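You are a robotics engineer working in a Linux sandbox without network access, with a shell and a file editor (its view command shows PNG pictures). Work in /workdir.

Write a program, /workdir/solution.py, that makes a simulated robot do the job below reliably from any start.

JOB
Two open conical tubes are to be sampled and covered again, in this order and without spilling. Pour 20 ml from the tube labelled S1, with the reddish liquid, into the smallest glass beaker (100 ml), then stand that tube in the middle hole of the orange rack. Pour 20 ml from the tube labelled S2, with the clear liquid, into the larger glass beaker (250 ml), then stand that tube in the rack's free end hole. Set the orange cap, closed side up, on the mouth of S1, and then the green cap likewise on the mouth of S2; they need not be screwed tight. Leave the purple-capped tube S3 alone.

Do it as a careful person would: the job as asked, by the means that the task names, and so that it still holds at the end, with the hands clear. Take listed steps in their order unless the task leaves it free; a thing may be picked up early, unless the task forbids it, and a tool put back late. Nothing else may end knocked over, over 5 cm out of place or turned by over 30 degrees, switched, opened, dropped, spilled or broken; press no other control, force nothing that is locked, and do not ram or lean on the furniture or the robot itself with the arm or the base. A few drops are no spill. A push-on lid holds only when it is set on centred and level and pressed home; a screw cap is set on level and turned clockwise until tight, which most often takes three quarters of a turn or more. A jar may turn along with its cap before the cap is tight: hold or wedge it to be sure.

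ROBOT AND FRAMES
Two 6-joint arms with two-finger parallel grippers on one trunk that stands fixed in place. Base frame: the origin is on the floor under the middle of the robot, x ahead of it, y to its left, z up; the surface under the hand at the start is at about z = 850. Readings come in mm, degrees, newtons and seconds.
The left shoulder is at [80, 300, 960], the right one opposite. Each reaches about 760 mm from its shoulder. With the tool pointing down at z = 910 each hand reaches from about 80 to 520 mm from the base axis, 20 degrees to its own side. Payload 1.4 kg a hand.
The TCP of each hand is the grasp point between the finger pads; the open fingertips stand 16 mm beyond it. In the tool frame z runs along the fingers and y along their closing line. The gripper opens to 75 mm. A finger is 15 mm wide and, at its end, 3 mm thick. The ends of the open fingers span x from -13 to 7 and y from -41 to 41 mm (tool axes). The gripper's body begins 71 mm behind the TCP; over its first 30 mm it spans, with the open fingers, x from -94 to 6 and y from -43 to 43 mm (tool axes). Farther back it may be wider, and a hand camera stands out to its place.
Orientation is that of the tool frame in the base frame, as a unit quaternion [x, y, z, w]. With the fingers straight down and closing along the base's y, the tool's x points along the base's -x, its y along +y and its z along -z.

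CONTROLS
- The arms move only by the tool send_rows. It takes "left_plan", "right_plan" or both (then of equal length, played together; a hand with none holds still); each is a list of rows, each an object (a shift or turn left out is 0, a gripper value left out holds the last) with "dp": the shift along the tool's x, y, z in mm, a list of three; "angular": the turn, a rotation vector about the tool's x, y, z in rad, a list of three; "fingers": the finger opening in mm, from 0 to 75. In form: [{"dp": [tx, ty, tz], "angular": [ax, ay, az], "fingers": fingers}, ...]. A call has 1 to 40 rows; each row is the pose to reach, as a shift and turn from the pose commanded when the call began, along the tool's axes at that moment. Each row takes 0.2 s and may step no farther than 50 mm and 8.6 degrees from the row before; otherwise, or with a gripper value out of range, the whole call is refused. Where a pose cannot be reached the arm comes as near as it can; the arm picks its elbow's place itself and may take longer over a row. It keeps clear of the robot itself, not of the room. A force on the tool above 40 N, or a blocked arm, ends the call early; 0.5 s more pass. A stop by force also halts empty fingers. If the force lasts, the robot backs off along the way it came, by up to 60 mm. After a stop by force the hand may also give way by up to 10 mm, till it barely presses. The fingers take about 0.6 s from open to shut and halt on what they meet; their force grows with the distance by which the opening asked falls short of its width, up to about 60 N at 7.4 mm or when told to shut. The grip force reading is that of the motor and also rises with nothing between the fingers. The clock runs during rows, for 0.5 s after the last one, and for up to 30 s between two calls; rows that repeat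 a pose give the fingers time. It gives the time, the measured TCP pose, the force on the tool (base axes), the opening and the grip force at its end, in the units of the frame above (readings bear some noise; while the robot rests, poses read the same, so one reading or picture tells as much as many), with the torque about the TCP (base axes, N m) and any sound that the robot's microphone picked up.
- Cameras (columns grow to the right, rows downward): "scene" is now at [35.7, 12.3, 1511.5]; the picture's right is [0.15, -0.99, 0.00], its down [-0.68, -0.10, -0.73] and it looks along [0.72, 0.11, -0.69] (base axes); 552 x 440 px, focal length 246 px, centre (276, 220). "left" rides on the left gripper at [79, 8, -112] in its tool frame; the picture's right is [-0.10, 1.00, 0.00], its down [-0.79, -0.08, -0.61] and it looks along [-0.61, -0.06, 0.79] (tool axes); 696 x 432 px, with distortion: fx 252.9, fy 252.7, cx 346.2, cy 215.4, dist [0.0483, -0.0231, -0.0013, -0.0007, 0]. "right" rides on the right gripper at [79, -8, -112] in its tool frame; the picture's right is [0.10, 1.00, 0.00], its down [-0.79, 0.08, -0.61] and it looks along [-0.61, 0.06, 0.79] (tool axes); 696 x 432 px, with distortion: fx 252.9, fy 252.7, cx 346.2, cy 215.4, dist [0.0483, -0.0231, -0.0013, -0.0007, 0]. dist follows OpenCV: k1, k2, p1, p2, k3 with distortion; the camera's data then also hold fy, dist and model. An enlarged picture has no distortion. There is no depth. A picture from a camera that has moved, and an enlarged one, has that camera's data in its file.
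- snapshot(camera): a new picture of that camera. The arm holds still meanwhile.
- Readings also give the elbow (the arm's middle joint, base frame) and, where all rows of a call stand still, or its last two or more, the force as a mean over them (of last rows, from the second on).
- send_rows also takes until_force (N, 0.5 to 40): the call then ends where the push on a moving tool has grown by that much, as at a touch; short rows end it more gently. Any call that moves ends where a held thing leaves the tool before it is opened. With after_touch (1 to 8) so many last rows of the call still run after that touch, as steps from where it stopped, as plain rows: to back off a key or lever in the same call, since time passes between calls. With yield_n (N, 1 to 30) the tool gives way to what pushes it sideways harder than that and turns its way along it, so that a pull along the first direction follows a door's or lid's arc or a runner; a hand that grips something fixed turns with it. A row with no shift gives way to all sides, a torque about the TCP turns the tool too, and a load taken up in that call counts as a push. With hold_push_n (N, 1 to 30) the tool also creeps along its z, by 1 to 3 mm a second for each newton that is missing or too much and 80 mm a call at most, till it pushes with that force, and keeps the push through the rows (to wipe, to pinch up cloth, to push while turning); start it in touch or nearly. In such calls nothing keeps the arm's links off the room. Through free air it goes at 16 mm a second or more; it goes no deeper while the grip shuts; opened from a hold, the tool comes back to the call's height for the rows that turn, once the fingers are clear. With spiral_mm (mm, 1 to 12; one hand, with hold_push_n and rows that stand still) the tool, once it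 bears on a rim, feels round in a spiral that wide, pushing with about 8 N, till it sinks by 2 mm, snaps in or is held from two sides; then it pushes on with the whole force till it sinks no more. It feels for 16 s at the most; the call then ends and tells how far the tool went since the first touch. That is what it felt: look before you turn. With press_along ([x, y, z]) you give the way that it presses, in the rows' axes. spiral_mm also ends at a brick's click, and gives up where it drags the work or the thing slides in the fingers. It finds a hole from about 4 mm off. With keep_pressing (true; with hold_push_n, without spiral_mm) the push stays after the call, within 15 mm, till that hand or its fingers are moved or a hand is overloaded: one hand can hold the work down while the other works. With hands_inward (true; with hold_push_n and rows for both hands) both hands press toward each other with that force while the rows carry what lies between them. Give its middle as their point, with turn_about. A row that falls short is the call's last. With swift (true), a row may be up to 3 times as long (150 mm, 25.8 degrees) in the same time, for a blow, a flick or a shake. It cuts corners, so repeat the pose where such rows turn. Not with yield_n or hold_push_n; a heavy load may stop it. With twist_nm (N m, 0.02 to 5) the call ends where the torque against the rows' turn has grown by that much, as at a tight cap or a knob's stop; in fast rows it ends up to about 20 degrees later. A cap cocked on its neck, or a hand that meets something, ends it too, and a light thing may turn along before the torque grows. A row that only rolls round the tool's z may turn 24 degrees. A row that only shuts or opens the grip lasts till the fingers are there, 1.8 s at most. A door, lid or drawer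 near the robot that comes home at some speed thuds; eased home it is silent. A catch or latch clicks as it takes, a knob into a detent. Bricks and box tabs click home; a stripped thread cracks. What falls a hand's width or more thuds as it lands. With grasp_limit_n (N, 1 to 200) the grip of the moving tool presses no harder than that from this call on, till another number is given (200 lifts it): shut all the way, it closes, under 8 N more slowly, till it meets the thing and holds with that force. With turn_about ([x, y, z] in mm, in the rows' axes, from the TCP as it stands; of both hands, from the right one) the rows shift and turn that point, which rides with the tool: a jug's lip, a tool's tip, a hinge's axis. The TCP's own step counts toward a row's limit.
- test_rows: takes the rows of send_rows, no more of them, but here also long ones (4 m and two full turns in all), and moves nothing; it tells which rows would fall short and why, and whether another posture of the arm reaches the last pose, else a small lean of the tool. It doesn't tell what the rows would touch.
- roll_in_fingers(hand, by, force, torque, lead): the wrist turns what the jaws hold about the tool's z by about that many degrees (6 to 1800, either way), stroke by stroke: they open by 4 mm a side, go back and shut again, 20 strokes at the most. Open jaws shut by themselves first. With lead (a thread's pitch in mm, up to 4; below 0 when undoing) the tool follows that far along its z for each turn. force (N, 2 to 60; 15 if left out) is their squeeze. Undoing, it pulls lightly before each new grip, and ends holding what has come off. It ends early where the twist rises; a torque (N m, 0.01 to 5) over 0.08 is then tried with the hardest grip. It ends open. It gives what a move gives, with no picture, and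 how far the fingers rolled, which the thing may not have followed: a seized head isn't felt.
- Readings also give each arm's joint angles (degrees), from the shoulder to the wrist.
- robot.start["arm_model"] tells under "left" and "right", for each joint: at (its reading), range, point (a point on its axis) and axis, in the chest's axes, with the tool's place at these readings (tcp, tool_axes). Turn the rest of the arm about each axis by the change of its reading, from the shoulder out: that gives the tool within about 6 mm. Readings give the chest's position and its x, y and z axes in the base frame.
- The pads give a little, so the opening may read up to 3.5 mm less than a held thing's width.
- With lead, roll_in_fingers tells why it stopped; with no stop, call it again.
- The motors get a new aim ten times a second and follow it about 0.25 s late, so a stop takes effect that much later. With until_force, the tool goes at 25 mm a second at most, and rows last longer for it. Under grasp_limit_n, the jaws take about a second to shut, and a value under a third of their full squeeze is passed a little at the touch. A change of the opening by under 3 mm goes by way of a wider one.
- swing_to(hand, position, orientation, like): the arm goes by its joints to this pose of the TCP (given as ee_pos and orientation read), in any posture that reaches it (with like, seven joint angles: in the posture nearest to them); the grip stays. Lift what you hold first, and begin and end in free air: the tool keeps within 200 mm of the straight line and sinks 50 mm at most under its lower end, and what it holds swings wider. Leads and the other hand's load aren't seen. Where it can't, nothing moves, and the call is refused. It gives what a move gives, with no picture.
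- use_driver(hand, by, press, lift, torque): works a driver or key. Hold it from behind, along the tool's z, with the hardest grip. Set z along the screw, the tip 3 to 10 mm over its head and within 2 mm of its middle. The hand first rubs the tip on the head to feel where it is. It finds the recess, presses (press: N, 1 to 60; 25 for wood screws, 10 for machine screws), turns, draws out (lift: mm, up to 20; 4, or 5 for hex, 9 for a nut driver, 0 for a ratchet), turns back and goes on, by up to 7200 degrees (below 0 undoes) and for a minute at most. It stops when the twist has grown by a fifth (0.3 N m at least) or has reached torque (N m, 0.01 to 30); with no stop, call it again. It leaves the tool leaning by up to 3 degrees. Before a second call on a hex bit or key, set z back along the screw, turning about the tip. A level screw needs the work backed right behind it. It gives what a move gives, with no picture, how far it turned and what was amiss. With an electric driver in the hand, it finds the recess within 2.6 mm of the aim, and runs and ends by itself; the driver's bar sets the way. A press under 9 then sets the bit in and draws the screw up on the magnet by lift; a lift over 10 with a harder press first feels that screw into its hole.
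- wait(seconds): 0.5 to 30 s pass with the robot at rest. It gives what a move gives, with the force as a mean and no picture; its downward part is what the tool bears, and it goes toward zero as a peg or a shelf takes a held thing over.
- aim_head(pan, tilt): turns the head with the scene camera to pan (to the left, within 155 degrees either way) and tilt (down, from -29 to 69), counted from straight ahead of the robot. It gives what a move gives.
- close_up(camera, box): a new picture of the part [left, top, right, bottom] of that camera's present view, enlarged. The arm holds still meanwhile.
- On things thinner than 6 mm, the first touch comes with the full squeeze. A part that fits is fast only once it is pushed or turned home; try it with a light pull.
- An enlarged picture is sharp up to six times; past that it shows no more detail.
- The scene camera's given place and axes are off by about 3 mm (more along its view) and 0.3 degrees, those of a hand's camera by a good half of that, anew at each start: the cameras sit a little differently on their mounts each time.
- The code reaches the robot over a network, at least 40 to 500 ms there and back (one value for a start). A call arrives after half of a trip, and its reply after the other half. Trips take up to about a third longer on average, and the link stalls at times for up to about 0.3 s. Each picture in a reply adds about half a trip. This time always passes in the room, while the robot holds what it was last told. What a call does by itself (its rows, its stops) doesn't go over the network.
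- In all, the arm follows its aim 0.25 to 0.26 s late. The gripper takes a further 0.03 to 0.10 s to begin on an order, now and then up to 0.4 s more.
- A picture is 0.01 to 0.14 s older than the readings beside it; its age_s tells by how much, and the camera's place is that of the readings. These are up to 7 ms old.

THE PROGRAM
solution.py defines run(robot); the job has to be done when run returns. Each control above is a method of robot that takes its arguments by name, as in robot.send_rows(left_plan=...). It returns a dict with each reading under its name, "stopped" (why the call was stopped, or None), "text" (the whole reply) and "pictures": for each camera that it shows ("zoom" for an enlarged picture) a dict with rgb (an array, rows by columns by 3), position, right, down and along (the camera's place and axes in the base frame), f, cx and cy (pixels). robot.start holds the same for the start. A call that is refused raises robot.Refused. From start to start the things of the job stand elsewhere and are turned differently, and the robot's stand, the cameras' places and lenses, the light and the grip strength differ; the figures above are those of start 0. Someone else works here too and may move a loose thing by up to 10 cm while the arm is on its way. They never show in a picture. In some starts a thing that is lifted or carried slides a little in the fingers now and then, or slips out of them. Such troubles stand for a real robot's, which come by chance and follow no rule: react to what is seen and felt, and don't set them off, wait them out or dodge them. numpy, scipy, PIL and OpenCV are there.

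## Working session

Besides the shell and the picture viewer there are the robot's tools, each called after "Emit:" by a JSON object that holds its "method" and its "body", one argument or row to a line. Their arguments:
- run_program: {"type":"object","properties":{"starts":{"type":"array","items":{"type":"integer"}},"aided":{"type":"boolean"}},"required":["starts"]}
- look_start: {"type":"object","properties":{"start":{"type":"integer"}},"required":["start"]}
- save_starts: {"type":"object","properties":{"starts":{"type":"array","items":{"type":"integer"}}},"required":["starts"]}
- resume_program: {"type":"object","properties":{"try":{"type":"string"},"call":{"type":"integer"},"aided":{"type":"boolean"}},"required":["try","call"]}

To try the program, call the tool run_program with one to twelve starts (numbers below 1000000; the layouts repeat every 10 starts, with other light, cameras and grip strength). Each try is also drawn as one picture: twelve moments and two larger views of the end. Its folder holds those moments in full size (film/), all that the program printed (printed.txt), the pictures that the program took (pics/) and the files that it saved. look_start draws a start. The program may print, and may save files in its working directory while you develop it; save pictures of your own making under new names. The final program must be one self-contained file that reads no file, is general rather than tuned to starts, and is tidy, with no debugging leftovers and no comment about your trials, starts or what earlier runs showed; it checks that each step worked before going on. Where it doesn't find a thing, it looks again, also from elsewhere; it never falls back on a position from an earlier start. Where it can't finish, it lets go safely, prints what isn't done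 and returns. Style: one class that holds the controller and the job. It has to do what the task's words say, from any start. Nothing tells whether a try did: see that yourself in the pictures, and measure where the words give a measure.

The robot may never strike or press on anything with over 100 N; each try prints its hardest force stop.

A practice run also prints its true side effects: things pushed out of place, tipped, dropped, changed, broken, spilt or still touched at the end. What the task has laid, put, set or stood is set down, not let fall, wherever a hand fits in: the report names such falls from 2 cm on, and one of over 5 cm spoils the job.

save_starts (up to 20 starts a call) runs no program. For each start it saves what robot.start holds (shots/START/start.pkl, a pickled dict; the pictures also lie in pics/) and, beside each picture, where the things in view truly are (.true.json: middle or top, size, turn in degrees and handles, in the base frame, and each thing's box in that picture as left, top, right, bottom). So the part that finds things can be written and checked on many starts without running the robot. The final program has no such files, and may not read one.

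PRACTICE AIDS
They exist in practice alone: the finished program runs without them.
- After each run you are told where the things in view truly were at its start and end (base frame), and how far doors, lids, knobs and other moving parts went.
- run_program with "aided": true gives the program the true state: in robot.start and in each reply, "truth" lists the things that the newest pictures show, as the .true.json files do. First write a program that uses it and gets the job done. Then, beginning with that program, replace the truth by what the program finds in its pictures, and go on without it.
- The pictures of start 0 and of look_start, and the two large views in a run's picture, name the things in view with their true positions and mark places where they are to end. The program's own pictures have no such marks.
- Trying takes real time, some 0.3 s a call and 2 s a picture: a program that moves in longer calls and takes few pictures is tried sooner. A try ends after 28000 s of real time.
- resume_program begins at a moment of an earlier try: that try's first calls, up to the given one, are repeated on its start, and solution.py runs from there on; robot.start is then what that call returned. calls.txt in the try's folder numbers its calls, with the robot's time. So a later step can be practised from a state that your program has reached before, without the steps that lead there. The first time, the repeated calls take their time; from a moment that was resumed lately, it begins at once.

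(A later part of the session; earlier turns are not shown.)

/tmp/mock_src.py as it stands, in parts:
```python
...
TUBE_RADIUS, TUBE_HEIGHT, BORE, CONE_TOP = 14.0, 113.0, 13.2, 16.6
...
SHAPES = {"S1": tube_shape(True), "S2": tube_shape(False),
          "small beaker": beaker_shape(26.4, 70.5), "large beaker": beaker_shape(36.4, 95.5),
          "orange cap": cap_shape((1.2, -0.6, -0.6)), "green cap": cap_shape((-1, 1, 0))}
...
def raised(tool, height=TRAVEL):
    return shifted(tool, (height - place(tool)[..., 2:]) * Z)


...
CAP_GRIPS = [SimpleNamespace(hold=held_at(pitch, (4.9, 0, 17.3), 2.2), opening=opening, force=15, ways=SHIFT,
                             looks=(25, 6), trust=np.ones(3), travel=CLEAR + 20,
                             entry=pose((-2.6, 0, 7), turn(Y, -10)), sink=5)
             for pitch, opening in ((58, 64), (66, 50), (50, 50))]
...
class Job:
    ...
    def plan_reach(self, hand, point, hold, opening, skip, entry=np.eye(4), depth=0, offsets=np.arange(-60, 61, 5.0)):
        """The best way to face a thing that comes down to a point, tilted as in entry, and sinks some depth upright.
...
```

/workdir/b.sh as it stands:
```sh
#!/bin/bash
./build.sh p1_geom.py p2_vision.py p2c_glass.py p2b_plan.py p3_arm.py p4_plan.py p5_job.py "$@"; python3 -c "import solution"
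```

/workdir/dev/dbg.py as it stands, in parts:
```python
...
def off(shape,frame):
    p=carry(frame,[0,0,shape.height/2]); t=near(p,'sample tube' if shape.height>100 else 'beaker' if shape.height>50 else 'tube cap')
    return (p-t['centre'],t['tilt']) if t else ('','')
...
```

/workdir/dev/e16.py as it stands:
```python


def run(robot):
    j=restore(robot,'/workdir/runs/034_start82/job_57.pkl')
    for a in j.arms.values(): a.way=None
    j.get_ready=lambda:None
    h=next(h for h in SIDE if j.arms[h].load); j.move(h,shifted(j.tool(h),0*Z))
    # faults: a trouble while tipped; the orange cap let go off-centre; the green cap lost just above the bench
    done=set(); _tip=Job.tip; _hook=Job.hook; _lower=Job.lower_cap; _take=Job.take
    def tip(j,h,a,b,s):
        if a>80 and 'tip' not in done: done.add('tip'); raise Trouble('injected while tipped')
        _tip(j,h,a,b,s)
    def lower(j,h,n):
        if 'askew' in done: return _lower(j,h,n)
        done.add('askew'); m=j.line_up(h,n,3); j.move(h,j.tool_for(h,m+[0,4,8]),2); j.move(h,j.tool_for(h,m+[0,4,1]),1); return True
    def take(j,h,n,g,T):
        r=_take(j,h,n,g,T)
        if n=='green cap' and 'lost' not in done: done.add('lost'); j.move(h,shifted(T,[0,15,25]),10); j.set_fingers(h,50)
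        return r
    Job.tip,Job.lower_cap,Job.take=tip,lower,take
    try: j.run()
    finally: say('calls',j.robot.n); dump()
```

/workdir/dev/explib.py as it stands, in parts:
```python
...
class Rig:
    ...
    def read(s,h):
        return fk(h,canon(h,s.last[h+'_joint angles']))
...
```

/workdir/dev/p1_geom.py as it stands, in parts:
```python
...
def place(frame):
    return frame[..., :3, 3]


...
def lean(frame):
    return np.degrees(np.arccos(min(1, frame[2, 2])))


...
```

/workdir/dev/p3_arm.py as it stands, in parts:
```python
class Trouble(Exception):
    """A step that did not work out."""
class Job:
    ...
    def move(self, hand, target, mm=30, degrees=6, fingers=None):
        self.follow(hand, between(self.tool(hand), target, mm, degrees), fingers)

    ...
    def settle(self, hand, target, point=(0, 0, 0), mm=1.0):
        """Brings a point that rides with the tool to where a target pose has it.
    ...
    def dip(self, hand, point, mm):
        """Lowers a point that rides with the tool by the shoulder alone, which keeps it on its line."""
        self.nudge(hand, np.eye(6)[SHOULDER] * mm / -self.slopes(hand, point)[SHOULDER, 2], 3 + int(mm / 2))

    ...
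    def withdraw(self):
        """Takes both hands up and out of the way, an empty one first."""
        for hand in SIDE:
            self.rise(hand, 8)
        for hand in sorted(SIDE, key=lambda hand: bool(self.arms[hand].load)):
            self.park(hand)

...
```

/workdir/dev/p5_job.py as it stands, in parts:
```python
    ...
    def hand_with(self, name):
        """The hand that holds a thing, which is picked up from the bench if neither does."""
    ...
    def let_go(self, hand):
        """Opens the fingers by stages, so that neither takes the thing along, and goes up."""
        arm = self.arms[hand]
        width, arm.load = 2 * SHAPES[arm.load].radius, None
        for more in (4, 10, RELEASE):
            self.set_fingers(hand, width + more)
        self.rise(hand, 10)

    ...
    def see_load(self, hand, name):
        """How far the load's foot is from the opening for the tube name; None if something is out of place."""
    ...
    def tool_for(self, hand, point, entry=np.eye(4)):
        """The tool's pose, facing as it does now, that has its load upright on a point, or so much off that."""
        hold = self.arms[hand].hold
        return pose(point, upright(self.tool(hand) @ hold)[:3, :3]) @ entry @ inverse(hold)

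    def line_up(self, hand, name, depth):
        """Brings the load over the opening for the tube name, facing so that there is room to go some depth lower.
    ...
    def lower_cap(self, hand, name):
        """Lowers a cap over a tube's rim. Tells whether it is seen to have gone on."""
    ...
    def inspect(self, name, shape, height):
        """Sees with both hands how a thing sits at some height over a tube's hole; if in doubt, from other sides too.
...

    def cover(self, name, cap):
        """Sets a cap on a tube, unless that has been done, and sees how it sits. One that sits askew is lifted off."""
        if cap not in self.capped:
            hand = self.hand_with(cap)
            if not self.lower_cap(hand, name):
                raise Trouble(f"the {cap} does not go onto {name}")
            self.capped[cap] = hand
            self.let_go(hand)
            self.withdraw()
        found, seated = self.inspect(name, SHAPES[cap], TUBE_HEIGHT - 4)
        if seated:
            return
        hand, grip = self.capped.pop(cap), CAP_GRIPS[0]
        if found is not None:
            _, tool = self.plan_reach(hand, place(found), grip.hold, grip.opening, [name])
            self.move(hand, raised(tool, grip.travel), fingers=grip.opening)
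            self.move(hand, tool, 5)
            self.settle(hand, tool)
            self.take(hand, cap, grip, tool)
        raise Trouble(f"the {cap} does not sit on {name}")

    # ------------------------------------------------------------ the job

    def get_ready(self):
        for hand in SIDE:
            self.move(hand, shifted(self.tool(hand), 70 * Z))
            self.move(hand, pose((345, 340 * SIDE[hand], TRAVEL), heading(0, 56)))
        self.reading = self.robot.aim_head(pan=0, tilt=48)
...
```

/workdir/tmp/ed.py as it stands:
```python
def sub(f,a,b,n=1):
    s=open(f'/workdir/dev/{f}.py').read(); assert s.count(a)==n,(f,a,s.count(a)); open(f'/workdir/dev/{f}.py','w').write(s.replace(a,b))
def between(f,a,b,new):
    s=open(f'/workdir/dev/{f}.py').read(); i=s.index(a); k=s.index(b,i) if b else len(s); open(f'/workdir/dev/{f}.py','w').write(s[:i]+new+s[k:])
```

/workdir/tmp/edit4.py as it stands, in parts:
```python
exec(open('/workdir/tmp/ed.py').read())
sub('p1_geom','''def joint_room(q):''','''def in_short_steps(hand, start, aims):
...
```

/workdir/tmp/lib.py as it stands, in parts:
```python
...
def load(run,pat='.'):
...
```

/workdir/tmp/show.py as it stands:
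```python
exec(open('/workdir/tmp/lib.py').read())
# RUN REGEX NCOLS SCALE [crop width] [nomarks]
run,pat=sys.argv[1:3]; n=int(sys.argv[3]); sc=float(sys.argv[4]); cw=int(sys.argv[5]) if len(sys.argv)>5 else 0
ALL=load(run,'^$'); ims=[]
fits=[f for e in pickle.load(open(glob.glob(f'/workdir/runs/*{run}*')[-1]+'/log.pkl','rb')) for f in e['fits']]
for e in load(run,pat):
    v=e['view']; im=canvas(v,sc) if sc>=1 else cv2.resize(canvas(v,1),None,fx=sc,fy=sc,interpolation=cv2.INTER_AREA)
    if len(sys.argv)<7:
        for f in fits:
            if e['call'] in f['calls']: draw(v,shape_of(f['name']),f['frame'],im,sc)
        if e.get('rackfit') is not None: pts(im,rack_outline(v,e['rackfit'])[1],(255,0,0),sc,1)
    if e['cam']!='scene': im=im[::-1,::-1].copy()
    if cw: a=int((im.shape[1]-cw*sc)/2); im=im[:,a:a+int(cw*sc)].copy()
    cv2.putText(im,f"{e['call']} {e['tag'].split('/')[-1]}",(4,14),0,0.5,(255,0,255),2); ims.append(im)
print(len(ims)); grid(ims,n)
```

Emit:
{"method": "resume_program", "body": {
  "try": "034_start82",
  "call": 57
}}

```text
start 82: the program crashed; ended at 303 s after 132 calls; force stops 0; side effects: sample is still touched; picture: runs/035_start82/film.png
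truly, at the start (base frame, mm): sample tube middle [599.0, -274.0, 906.0], turned -150.0 degrees; beaker middle [618.0, -115.0, 886.0], turned 157.0 degrees; sample tube middle [463.0, 99.0, 906.0], turned 27.0 degrees; beaker middle [489.0, 10.0, 898.0], turned -69.0 degrees; tube rack hole 1 top [380.0, 34.0, 854.0], turned -90.0 degrees; tube cap middle [410.0, 130.0, 856.0], turned -90.0 degrees; tube cap middle [430.0, 200.0, 856.0], turned -90.0 degrees; sample tube middle [380.0, -134.0, 910.0], turned -90.0 degrees; tube cap middle [380.0, -134.0, 964.0], turned -90.0 degrees; tube rack middle [380.0, -50.0, 877.0], turned -90.0 degrees; tip drawer middle [525.0, 450.0, 716.0], slid to 0.0 (shut 0.0, open 380.0); sponge middle [700.0, -290.0, 866.0]; pipette stand middle [690.0, 450.0, 959.0], turned -90.0 degrees; lab cleaner bottle trigger middle [693.0, -395.0, 1030.0], turned to -0.0 degrees (shut 0.0, open 20.0); hand pipette middle [690.0, 450.0, 985.0], turned -90.0 degrees; lab cleaner bottle middle [720.0, -410.0, 962.0], turned -30.0 degrees
truly, at the end (base frame, mm): sample tube middle [381.0, -51.0, 910.0], turned -132.0 degrees; beaker middle [618.0, -115.0, 886.0], turned 157.0 degrees; tube rack hole 3 top [380.0, -50.0, 854.0], turned -90.0 degrees; sample tube middle [456.0, 101.0, 1049.0], turned 27.0 degrees; beaker middle [489.0, 10.0, 898.0], turned -69.0 degrees; tube rack hole 1 top [381.0, 34.0, 854.0], turned -90.0 degrees; tube cap middle [410.0, 130.0, 856.0], turned -90.0 degrees; tube cap middle [430.0, 200.0, 856.0], turned -90.0 degrees; tube cap middle [380.0, -134.0, 964.0], turned -90.0 degrees; tube rack middle [380.0, -50.0, 877.0], turned -90.0 degrees; sample tube middle [380.0, -134.0, 910.0], turned -90.0 degrees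; lab cleaner bottle trigger middle [693.0, -395.0, 1030.0], turned to -0.0 degrees (shut 0.0, open 20.0); lab cleaner bottle middle [720.0, -410.0, 962.0], turned -30.0 degrees; sponge middle [700.0, -290.0, 866.0]; pipette plunger middle [690.0, 450.0, 1096.0], slid to -0.0 (shut 0.0, open 14.0); hand pipette middle [690.0, 450.0, 985.0], turned -90.0 degrees
truly, parts that move: tip drawer slides from 0 (shut) to 380 (open) mm: 0 at the start, 0 to 0 on the way, 0 at the end; lab cleaner bottle trigger turns from 0 (shut) to 20 (open) degrees: -0 at the start, -0 to -0 on the way, -0 at the end; dial turns from 0 (shut) to 355 (open) degrees: 0 at the start, 0 to 0 on the way, 0 at the end; pipette plunger slides from 0 (shut) to 14 (open) mm: -0 at the start, -0 to -0 on the way, -0 at the end; heater dial turns from 0 (shut) to 140 (open) degrees: 0 at the start, 0 to 0 on the way, 0 at the end; tare key slides from 0 (shut) to 3 (open) mm: -0 at the start, -0 to -0 on the way, -0 at the end; heater switch turns from 0 (shut) to 24 (open) degrees: -0 at the start, -0 to -0 on the way, -0 at the end; vortex speed dial turns from 0 (shut) to 120 (open) degrees: 0 at the start, 0 to 0 on the way, 0 at the end
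TROUBLE injected while tipped
Once more, since injected while tipped.
20.9 ml of S1 are in the small beaker.
Traceback (most recent call last):
  File "solution.py", line 1586, in run
    try: j.run()
         ~~~~~^^
  File "solution.py", line 1445, in run
    self.persist(*steps[0][1:])
    ~~~~~~~~~~~~^^^^^^^^^^^^^^^
  File "solution.py", line 1417, in persist
    return step(*things)
  File "solution.py", line 1209, in dispense
    hand, surface = self.hand_with(name), SHAPES[name].surface
                    ~~~~~~~~~~~~~~^^^^^^
  File "solution.py", line 1068, in hand_with
    if tool is not None and self.take(hand, name, grip, tool):
                            ~~~~~~~~~^^^^^^^^^^^^^^^^^^^^^^^^
  File "solution.py", line 1582, in take
    r=_take(j,h,n,g,T)
  File "solution.py", line 1536, in g
    r=f(j,*a,**k); show(j,r,*a,**k); return r
                   ~~~~^^^^^^^^^^^^
  File "solution.py", line 1548, in <lambda>
    wrap('take',lambda j,r,h,n,g,T:(say(j.robot.n,'take',h,n,r,j.reading[h+'_grip_width'],j.reading[h+'_grasp_force']),save(j)))
                                                                                                                       ~~~~^^^
  File "solution.py", line 1542, in save
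    pickle.dump(S,open(f'job_{j.robot.n}.pkl','wb'))
    ~~~~~~~~~~~^^^^^^^^^^^^^^^^^^^^^^^^^^^^^^^^^^^^^
AttributeError: Can't get local object 'run.<locals>.<lambda>'
```

```bash
cd /workdir && sed -i 's/job_57/job_306/; s/j.get_ready=lambda:None/Job.get_ready=lambda j:None; Job.dispense=lambda *a:None; Job.stand_in_rack=lambda *a:None/' dev/e16.py && ./b.sh dbg.py e16.py; rm -f log.txt
```

```text
(no output)
```

Emit:
{"method": "resume_program", "body": {
  "try": "034_start82",
  "call": 306
}}

```text
start 82: the program ran to its end; ended at 754 s after 231 calls; force stops 0; side effects: none; picture: runs/036_start82/film.png
truly, at the start (base frame, mm): sample tube middle [599.0, -274.0, 906.0], turned -150.0 degrees; beaker middle [618.0, -115.0, 886.0], turned 157.0 degrees; sample tube middle [463.0, 99.0, 906.0], turned 27.0 degrees; beaker middle [489.0, 10.0, 898.0], turned -69.0 degrees; tube rack hole 1 top [380.0, 34.0, 854.0], turned -90.0 degrees; tube cap middle [410.0, 130.0, 856.0], turned -90.0 degrees; tube cap middle [430.0, 200.0, 856.0], turned -90.0 degrees; sample tube middle [380.0, -134.0, 910.0], turned -90.0 degrees; tube cap middle [380.0, -134.0, 964.0], turned -90.0 degrees; tube rack middle [380.0, -50.0, 877.0], turned -90.0 degrees; tip drawer middle [525.0, 450.0, 716.0], slid to 0.0 (shut 0.0, open 380.0); sponge middle [700.0, -290.0, 866.0]; pipette stand middle [690.0, 450.0, 959.0], turned -90.0 degrees; lab cleaner bottle trigger middle [693.0, -395.0, 1030.0], turned to -0.0 degrees (shut 0.0, open 20.0); hand pipette middle [690.0, 450.0, 985.0], turned -90.0 degrees; lab cleaner bottle middle [720.0, -410.0, 962.0], turned -30.0 degrees
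truly, at the end (base frame, mm): sample tube middle [380.0, -52.0, 910.0], turned -127.0 degrees; beaker middle [618.0, -115.0, 886.0], turned 157.0 degrees; tube rack hole 3 top [381.0, -51.0, 854.0], turned -90.0 degrees; sample tube middle [382.0, 32.0, 910.0], turned 36.0 degrees; beaker middle [489.0, 10.0, 898.0], turned -69.0 degrees; tube rack hole 1 top [381.0, 33.0, 854.0], turned -90.0 degrees; tube cap middle [436.0, -19.0, 856.0], turned -167.0 degrees; tube cap middle [430.0, 200.0, 856.0], turned -90.0 degrees; tube cap middle [381.0, -135.0, 964.0], turned -90.0 degrees; sample tube middle [381.0, -135.0, 910.0], turned -90.0 degrees; lab cleaner bottle trigger middle [693.0, -395.0, 1030.0], turned to -0.0 degrees (shut 0.0, open 20.0); tube rack middle [381.0, -51.0, 877.0], turned -90.0 degrees; pipette plunger middle [690.0, 450.0, 1096.0], slid to -0.0 (shut 0.0, open 14.0); hand pipette middle [690.0, 450.0, 985.0], turned -90.0 degrees; lab cleaner bottle middle [720.0, -410.0, 962.0], turned -30.0 degrees; pipette stand middle [690.0, 450.0, 959.0], turned -90.0 degrees
truly, parts that move: tip drawer slides from 0 (shut) to 380 (open) mm: 0 at the start, 0 to 0 on the way, 0 at the end; lab cleaner bottle trigger turns from 0 (shut) to 20 (open) degrees: -0 at the start, -0 to -0 on the way, -0 at the end; dial turns from 0 (shut) to 355 (open) degrees: 0 at the start, 0 to 0 on the way, 0 at the end; balance switch turns from 0 (shut) to 24 (open) degrees: -0 at the start, -0 to -0 on the way, -0 at the end; heater switch turns from 0 (shut) to 24 (open) degrees: -0 at the start, -0 to -0 on the way, -0 at the end; heater dial turns from 0 (shut) to 140 (open) degrees: 0 at the start, 0 to 0 on the way, 0 at the end; pipette plunger slides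 from 0 (shut) to 14 (open) mm: -0 at the start, -0 to -0 on the way, -0 at the end
TROUBLE the orange cap does not sit on S1
Once more, since the orange cap does not sit on S1.
TROUBLE orange cap is not to be seen
Once more, since orange cap is not to be seen.
TROUBLE orange cap is not to be seen
Once more, since orange cap is not to be seen.
TROUBLE orange cap is not to be seen
Once more, since orange cap is not to be seen.
TROUBLE orange cap is not to be seen
Once more, since orange cap is not to be seen.
TROUBLE orange cap is not to be seen
Stopped: orange cap is not to be seen. Not done: set the orange cap on S1; set the green cap on S2; make sure that S1 has stayed covered.
```

View /workdir/runs/036_start82/film.png

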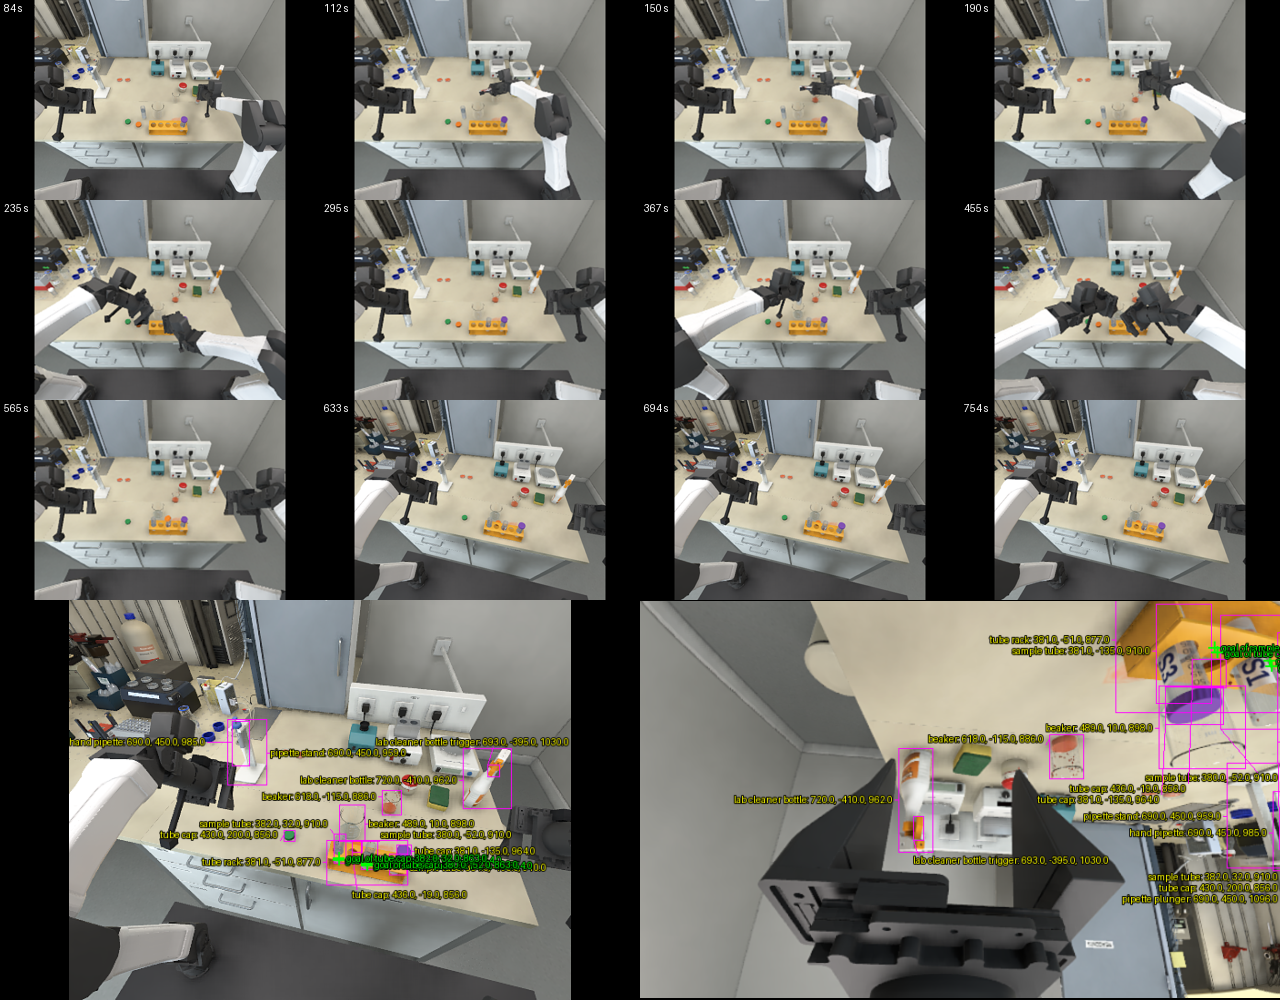

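```bash
cd /workdir && cut -c1-160 runs/036_start82/log.txt | head -30
```

```text
509   6 orange 0.60 d [-0.3 -1.1  2.8  0.6  1. ] lean 8.4 top 0.94 [-1.2 -0.1] miss [-2.4  2.1 29.8]
516   15 orange 0.68 d [ 0.4  0.   0.  -0.9 -0.3] lean 10.0 top 0.89 [-1.3 -0.3] miss [-1.8  1.5  6.1]
580 48 inspect l orange cap 0.28 d [  2.1   3.7  -2.  -10.6  -1.7]
580 INSPECT S1 False [1.3 5.  0.8] 12.1
594 58 take left orange cap False 63.6 0.1
594 TROUBLE the orange cap does not sit on S1
611 80 spot l orange cap 0.29 d [-3.1 -0.6]
617 84 spot r orange cap 0.39 d [-0.4  0.1]
622 88 spot l orange cap 0.30 d [-3.1 -0.2]
627 92 spot r orange cap 0.25 d [6.1 4.4]
630 TROUBLE orange cap is not to be seen
641 114 spot l orange cap 0.29 d [-2.1 -1.9]
648 118 spot r orange cap 0.38 d [-0.2  0.1]
653 122 spot l orange cap 0.31 d [-4.1 -1.5]
658 126 spot r orange cap 0.25 d [4.7 3.7]
660 TROUBLE orange cap is not to be seen
672 148 spot l orange cap 0.29 d [-2.8 -1.6]
678 152 spot r orange cap 0.38 d [-0.2  0. ]
684 156 spot l orange cap 0.31 d [-3.2  0. ]
689 160 spot r orange cap 0.25 d [6.1 4.6]
691 TROUBLE orange cap is not to be seen
703 182 spot l orange cap 0.29 d [-2.5 -1.5]
709 186 spot r orange cap 0.39 d [-0.2 -0.4]
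714 190 spot l orange cap 0.30 d [-3.8 -0.2]
719 194 spot r orange cap 0.25 d [4.6 3. ]
722 TROUBLE orange cap is not to be seen
733 216 spot l orange cap 0.29 d [-3.6 -3.4]
740 220 spot r orange cap 0.38 d [-0.9 -0.2]
745 224 spot l orange cap 0.31 d [-3.9 -0.1]
750 228 spot r orange cap 0.25 d [7.2 6.4]
```

```bash
cd /workdir && python3 - <<'EOF'
import pickle,numpy as np
np.set_printoptions(precision=1,suppress=True,linewidth=170)
M=pickle.load(open('/workdir/runs/036_start82/moves.pkl','rb'))
for m in M:
    if 48<m['call']<62: print(m['call'],m['tag'][-36:],m['hand'],m['tool'][:3,3],m['force'],m['width'])
L=pickle.load(open('/workdir/runs/036_start82/log.pkl','rb'))
for e in L:
    if 'inspect' in e['tag']:
        for f in e['fits']: print(e['call'],f['name'],round(f['score'],2),f['frame'][:3,3],f['frame'][:3,2])
EOF
python3 tmp/show.py 036_start82 'z persist/cover/inspect/rack_views' 3 0.6
```

```text
51 spect/withdraw/park/move/follow/play left [ 343.8  340.2 1064.3] [-3.3, -1.0, -2.8] 75.0
52 spect/withdraw/park/move/follow/play right [ 345.3 -341.2 1065.3] [-2.9, 2.8, -3.8] 75.2
53 persist/cover/move/follow/play left [ 380.3  -38.2 1014.6] [-2.9, 5.4, -3.2] 64.1
54 persist/cover/move/follow/play left [378.4 -39.  982.8] [2.0, -2.8, 2.1] 64.1
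55 persist/cover/settle/nudge/play left [379.4 -39.7 983.4] [0.8, 0.3, 0.3] 64.1
56 ist/cover/take/take/set_fingers/play left [381.1 -39.6 985. ] [-0.2, 1.3, 1.6] 25.0
57 ist/cover/take/take/set_fingers/play left [381.2 -39.8 985.4] [-0.4, 0.9, 0.0] 24.4
58 ist/cover/take/take/set_fingers/play left [380.7 -40.2 985.3] [-0.5, -0.8, 0.2] 63.6
59 rsist/withdraw/rise/move/follow/play left [ 381.2  -41.2 1013.7] [-3.7, 3.7, -2.3] 63.6
60 rsist/withdraw/park/move/follow/play left [ 345.2  339.  1066. ] [-2.3, -1.3, -3.0] 63.6
61 rsist/withdraw/park/move/follow/play right [ 345.6 -341.  1066.3] [1.8, -1.9, 2.3] 75.2
30 orange cap 0.36 [383.2 -43.5 962.3] [-0.1  0.2  1. ]
32 orange cap 0.36 [383.2 -43.5 962.3] [-0.1  0.2  1. ]
39 orange cap 0.48 [383.4 -42.9 963.6] [0.1 0.2 1. ]
41 orange cap 0.48 [383.4 -42.9 963.6] [0.1 0.2 1. ]
48 orange cap 0.28 [384.2 -44.2 960.8] [-0.   0.2  1. ]
50 orange cap 0.28 [384.2 -44.2 960.8] [-0.   0.2  1. ]
6
```

View /workdir/tmp/m.png

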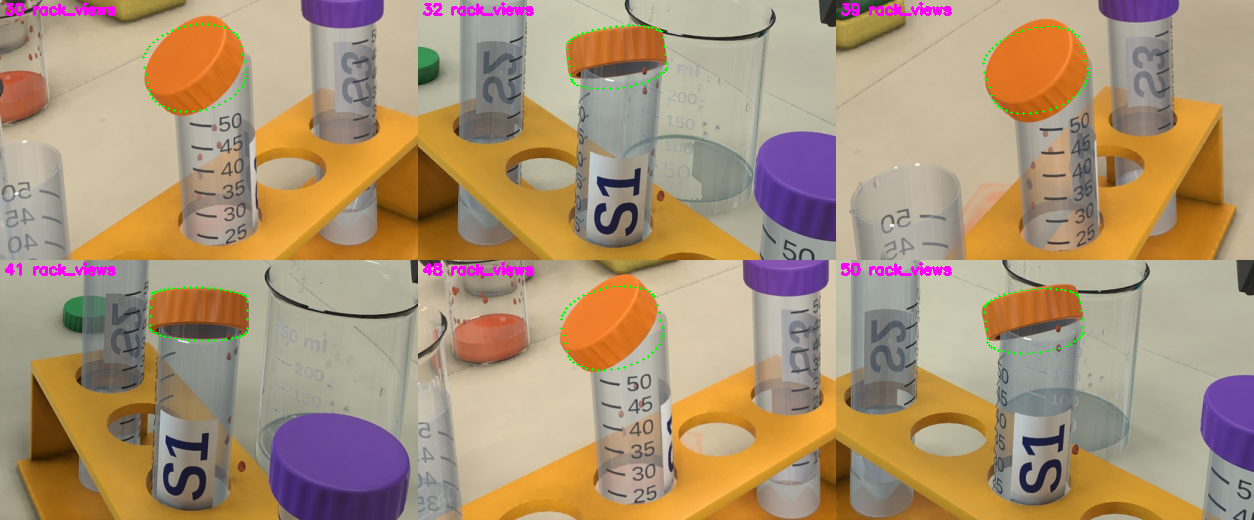

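```bash
cd /workdir && cat > tmp/edit5.py <<'EOF'
exec(open('/workdir/tmp/ed.py').read())
between('p5_job','    def cover(','    # ------------------------------------------------------------ the job','''    def cover(self, name, cap):
        """Sets a cap on a tube, unless that has been done, and sees how it sits.

        One that lies level on the rim is lifted off again. One that hangs askew is left, as it would fall if gripped.
        """
        if cap not in self.capped:
            hand = self.hand_with(cap)
            if not self.lower_cap(hand, name):
                raise Trouble(f"the {cap} does not go onto {name}")
            self.capped[cap] = hand
            self.let_go(hand)
            self.withdraw()
        found, seated = self.inspect(name, SHAPES[cap], TUBE_HEIGHT - 4)
        if seated:
            return
        if found is None:
            del self.capped[cap]
        elif lean(found) < 8:
            hand, grip = self.capped.pop(cap), CAP_GRIPS[0]
            _, tool = self.plan_reach(hand, place(found), grip.hold, grip.opening, [name])
            self.move(hand, raised(tool, grip.travel), fingers=grip.opening)
            self.move(hand, tool, 5)
            self.settle(hand, tool)
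            self.take(hand, cap, grip, tool)
        raise Trouble(f"the {cap} does not sit on {name}")

''')
sub('e16',"m=j.line_up(h,n,3); j.move(h,j.tool_for(h,m+[0,4,8]),2); j.move(h,j.tool_for(h,m+[0,4,1]),1); return True","""m=j.line_up(h,n,3); j.move(h,j.tool_for(h,m+[0,0,8]),2)
        for k in range(2): m=place(j.tool(h)@j.arms[h].hold)-j.see_load(h,n); j.settle(h,j.tool_for(h,m+[0,1.6,5]),place(j.arms[h].hold),.5)
        j.dip(h,place(j.arms[h].hold),3); j.see_load(h,n); return True""")
EOF
python3 tmp/edit5.py; ./b.sh dbg.py e16.py; rm -f log.txt
```

```text
(no output)
```

Emit:
{"method": "resume_program", "body": {
  "try": "034_start82",
  "call": 306
}}

```text
start 82: the program ran to its end; ended at 829 s after 240 calls; force stops 0; side effects: none; picture: runs/037_start82/film.png
truly, at the start (base frame, mm): sample tube middle [599.0, -274.0, 906.0], turned -150.0 degrees; beaker middle [618.0, -115.0, 886.0], turned 157.0 degrees; sample tube middle [463.0, 99.0, 906.0], turned 27.0 degrees; beaker middle [489.0, 10.0, 898.0], turned -69.0 degrees; tube rack hole 1 top [380.0, 34.0, 854.0], turned -90.0 degrees; tube cap middle [410.0, 130.0, 856.0], turned -90.0 degrees; tube cap middle [430.0, 200.0, 856.0], turned -90.0 degrees; sample tube middle [380.0, -134.0, 910.0], turned -90.0 degrees; tube cap middle [380.0, -134.0, 964.0], turned -90.0 degrees; tube rack middle [380.0, -50.0, 877.0], turned -90.0 degrees; tip drawer middle [525.0, 450.0, 716.0], slid to 0.0 (shut 0.0, open 380.0); sponge middle [700.0, -290.0, 866.0]; pipette stand middle [690.0, 450.0, 959.0], turned -90.0 degrees; lab cleaner bottle trigger middle [693.0, -395.0, 1030.0], turned to -0.0 degrees (shut 0.0, open 20.0); hand pipette middle [690.0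, 450.0, 985.0], turned -90.0 degrees; lab cleaner bottle middle [720.0, -410.0, 962.0], turned -30.0 degrees
truly, at the end (base frame, mm): sample tube middle [381.0, -51.0, 910.0], turned -132.0 degrees; beaker middle [618.0, -115.0, 886.0], turned 157.0 degrees; tube rack hole 3 top [381.0, -51.0, 854.0], turned -90.0 degrees; sample tube middle [382.0, 32.0, 910.0], turned 36.0 degrees; beaker middle [489.0, 10.0, 898.0], turned -69.0 degrees; tube rack hole 1 top [381.0, 33.0, 854.0], turned -90.0 degrees; tube cap middle [381.0, -48.0, 971.0], turned -69.0 degrees; tube cap middle [430.0, 200.0, 856.0], turned -90.0 degrees; tube cap middle [380.0, -135.0, 964.0], turned -90.0 degrees; sample tube middle [380.0, -135.0, 910.0], turned -90.0 degrees; lab cleaner bottle trigger middle [693.0, -395.0, 1030.0], turned to -0.0 degrees (shut 0.0, open 20.0); tube rack middle [381.0, -51.0, 877.0], turned -90.0 degrees; pipette plunger middle [690.0, 450.0, 1096.0], slid to -0.0 (shut 0.0, open 14.0); hand pipette middle [690.0, 450.0, 985.0], turned -90.0 degrees; lab cleaner bottle middle [720.0, -410.0, 962.0], turned -30.0 degrees; pipette stand middle [690.0, 450.0, 959.0], turned -90.0 degrees
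truly, parts that move: tip drawer slides from 0 (shut) to 380 (open) mm: 0 at the start, 0 to 0 on the way, 0 at the end; lab cleaner bottle trigger turns from 0 (shut) to 20 (open) degrees: -0 at the start, -0 to -0 on the way, -0 at the end; pipette plunger slides from 0 (shut) to 14 (open) mm: -0 at the start, -0 to -0 on the way, -0 at the end; dial turns from 0 (shut) to 355 (open) degrees: 0 at the start, 0 to 0 on the way, 0 at the end
TROUBLE the orange cap does not sit on S1
Once more, since the orange cap does not sit on S1.
TROUBLE the orange cap does not sit on S1
Once more, since the orange cap does not sit on S1.
TROUBLE the orange cap does not sit on S1
Once more, since the orange cap does not sit on S1.
TROUBLE the orange cap does not sit on S1
Once more, since the orange cap does not sit on S1.
TROUBLE the orange cap does not sit on S1
Once more, since the orange cap does not sit on S1.
TROUBLE the orange cap does not sit on S1
Stopped: the orange cap does not sit on S1. Not done: set the orange cap on S1; set the green cap on S2; make sure that S1 has stayed covered.
```

```bash
cd /workdir; cut -c1-160 runs/037_start82/log.txt | head -12; python3 tmp/show.py 037_start82 '^(3[0-9]|4[0-9]|5[0-9]|6[0-9]) \w+ z persist/cover/inspect/rack_views' 3 0.6
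```

```text
509   6 orange 0.62 d [-0.1 -1.1  2.7  0.6  0.8] lean 8.2 top 0.94 [-1.2 -0.1] miss [-3.8  3.7 29.5]
514   13 orange 0.68 d [-0.1  0.   0.2 -1.   0. ] lean 10.1 top 0.90 [-1.5 -0.2] miss [-0.7  1.1  6.5]
516   18 orange 0.69 d [ 0.   0.1 -0.1 -0.1 -0.3] lean 10.2 top 0.90 [-1.4 -0.3] miss [-1.9  1.9  6.7]
520   23 orange 0.64 d [-0.6 -0.2  0.1  0.8  0.6] lean 1.0 top 0.91 [-1.3 -0.1] miss [0.3 0.1 9.3]
524   30 orange 0.66 d [ 0.3  0.1 -0.2 -0.3 -0.3] lean 1.3 top 0.90 [-1.1 -0.1] miss [0.4 0.9 4.5]
530   38 orange 0.67 d [ 0.  -0.1 -0.   0.2  0. ] lean 1.8 top 0.89 [-1.1 -0. ] miss [-1.5  2.8  2.8]
589 INSPECT S1 False [-0.6  1.8  2.9] 11.5
589 TROUBLE the orange cap does not sit on S1
636 INSPECT S1 False [-0.7  1.7  3. ] 11.7
636 TROUBLE the orange cap does not sit on S1
684 INSPECT S1 False [-0.6  1.8  2.9] 11.5
684 TROUBLE the orange cap does not sit on S1
5
```

View /workdir/tmp/m.png

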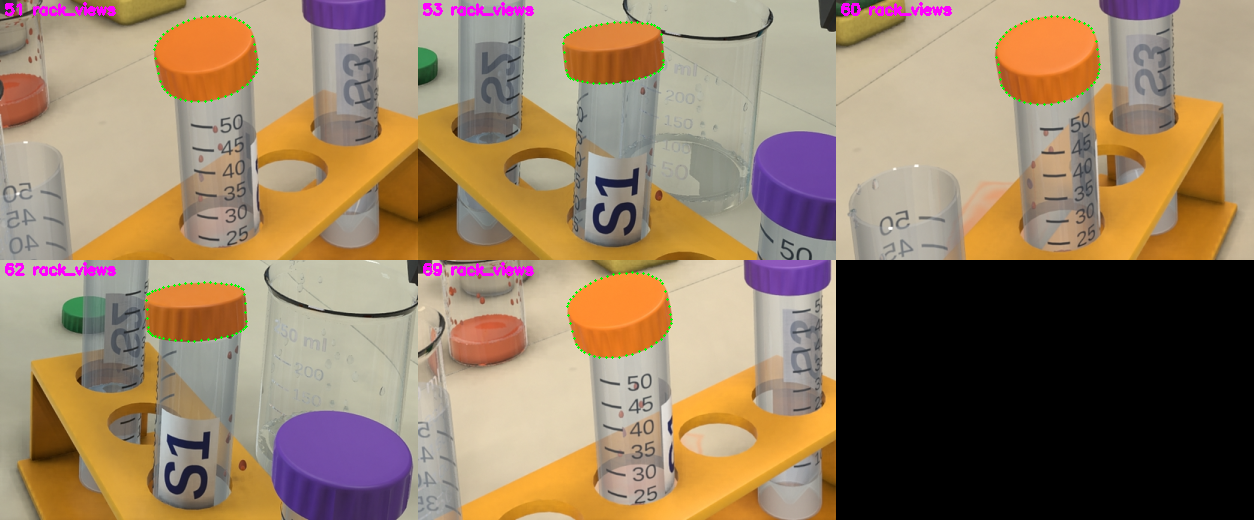

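```bash
cd /workdir && cat > tmp/edit6.py <<'EOF'
exec(open('/workdir/tmp/ed.py').read())
between('p5_job','    def cover(','    # ------------------------------------------------------------ the job','''    def cover(self, name, cap):
        """Sets a cap on a tube, unless that has been done, and sees how it sits. One that is cocked is lifted off."""
        if cap not in self.capped:
            hand = self.hand_with(cap)
            if not self.lower_cap(hand, name):
                raise Trouble(f"the {cap} does not go onto {name}")
            self.capped[cap] = hand
            self.let_go(hand)
            self.withdraw()
        found, seated = self.inspect(name, SHAPES[cap], TUBE_HEIGHT - 4)
        if seated:
            return
        hand, grip = self.capped.pop(cap), CAP_GRIPS[0]
        if found is not None:
            _, tool = self.plan_reach(hand, place(found), grip.hold, grip.opening, [name])
            self.move(hand, raised(tool, grip.travel), fingers=grip.opening)
            self.move(hand, tool, 5)
            self.settle(hand, tool)
            self.take(hand, cap, grip, tool)
        raise Trouble(f"the {cap} does not sit on {name}")

''')
EOF
python3 tmp/edit6.py; ./b.sh dbg.py e16.py; rm -f log.txt
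```

```text
(no output)
```

Emit:
{"method": "resume_program", "body": {
  "try": "034_start82",
  "call": 306
}}

```text
start 82: the program ran to its end; ended at 789 s after 214 calls; force stops 0; side effects: none; picture: runs/038_start82/film.png
truly, at the start (base frame, mm): sample tube middle [599.0, -274.0, 906.0], turned -150.0 degrees; beaker middle [618.0, -115.0, 886.0], turned 157.0 degrees; sample tube middle [463.0, 99.0, 906.0], turned 27.0 degrees; beaker middle [489.0, 10.0, 898.0], turned -69.0 degrees; tube rack hole 1 top [380.0, 34.0, 854.0], turned -90.0 degrees; tube cap middle [410.0, 130.0, 856.0], turned -90.0 degrees; tube cap middle [430.0, 200.0, 856.0], turned -90.0 degrees; sample tube middle [380.0, -134.0, 910.0], turned -90.0 degrees; tube cap middle [380.0, -134.0, 964.0], turned -90.0 degrees; tube rack middle [380.0, -50.0, 877.0], turned -90.0 degrees; tip drawer middle [525.0, 450.0, 716.0], slid to 0.0 (shut 0.0, open 380.0); sponge middle [700.0, -290.0, 866.0]; pipette stand middle [690.0, 450.0, 959.0], turned -90.0 degrees; lab cleaner bottle trigger middle [693.0, -395.0, 1030.0], turned to -0.0 degrees (shut 0.0, open 20.0); hand pipette middle [690.0, 450.0, 985.0], turned -90.0 degrees; lab cleaner bottle middle [720.0, -410.0, 962.0], turned -30.0 degrees
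truly, at the end (base frame, mm): sample tube middle [381.0, -54.0, 910.0], turned -131.0 degrees; beaker middle [618.0, -115.0, 886.0], turned 157.0 degrees; tube rack hole 3 top [382.0, -53.0, 854.0], turned -91.0 degrees; sample tube middle [385.0, 30.0, 910.0], turned 45.0 degrees; beaker middle [489.0, 10.0, 898.0], turned -69.0 degrees; tube rack hole 1 top [384.0, 31.0, 854.0], turned -91.0 degrees; tube cap middle [381.0, -54.0, 968.0], turned -71.0 degrees; tube cap middle [385.0, 30.0, 968.0], turned -118.0 degrees; tube cap middle [380.0, -137.0, 964.0], turned -91.0 degrees; sample tube middle [380.0, -137.0, 910.0], turned -91.0 degrees; tube rack middle [382.0, -53.0, 877.0], turned -91.0 degrees; lab cleaner bottle trigger middle [693.0, -395.0, 1030.0], turned to -0.0 degrees (shut 0.0, open 20.0); pipette plunger middle [690.0, 450.0, 1096.0], slid to -0.0 (shut 0.0, open 14.0); hand pipette middle [690.0, 450.0, 985.0], turned -90.0 degrees; lab cleaner bottle middle [720.0, -410.0, 962.0], turned -30.0 degrees; sponge middle [700.0, -290.0, 866.0]
truly, parts that move: tip drawer slides from 0 (shut) to 380 (open) mm: 0 at the start, 0 to 0 on the way, 0 at the end; lab cleaner bottle trigger turns from 0 (shut) to 20 (open) degrees: -0 at the start, -0 to -0 on the way, -0 at the end; pipette plunger slides from 0 (shut) to 14 (open) mm: -0 at the start, -0 to -0 on the way, -0 at the end; dial turns from 0 (shut) to 355 (open) degrees: 0 at the start, 0 to 0 on the way, 0 at the end
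TROUBLE the orange cap does not sit on S1
Once more, since the orange cap does not sit on S1.
TROUBLE green cap slips out of the fingers
Once more, since green cap slips out of the fingers.
Both tubes are sampled, in the rack and covered.
```

```bash
cd /workdir && ./b.sh dbg.py; rm -f log.txt; grep -c injected solution.py; rm -rf old/dev_039; cp -r dev old/dev_039
```

```text
0
```

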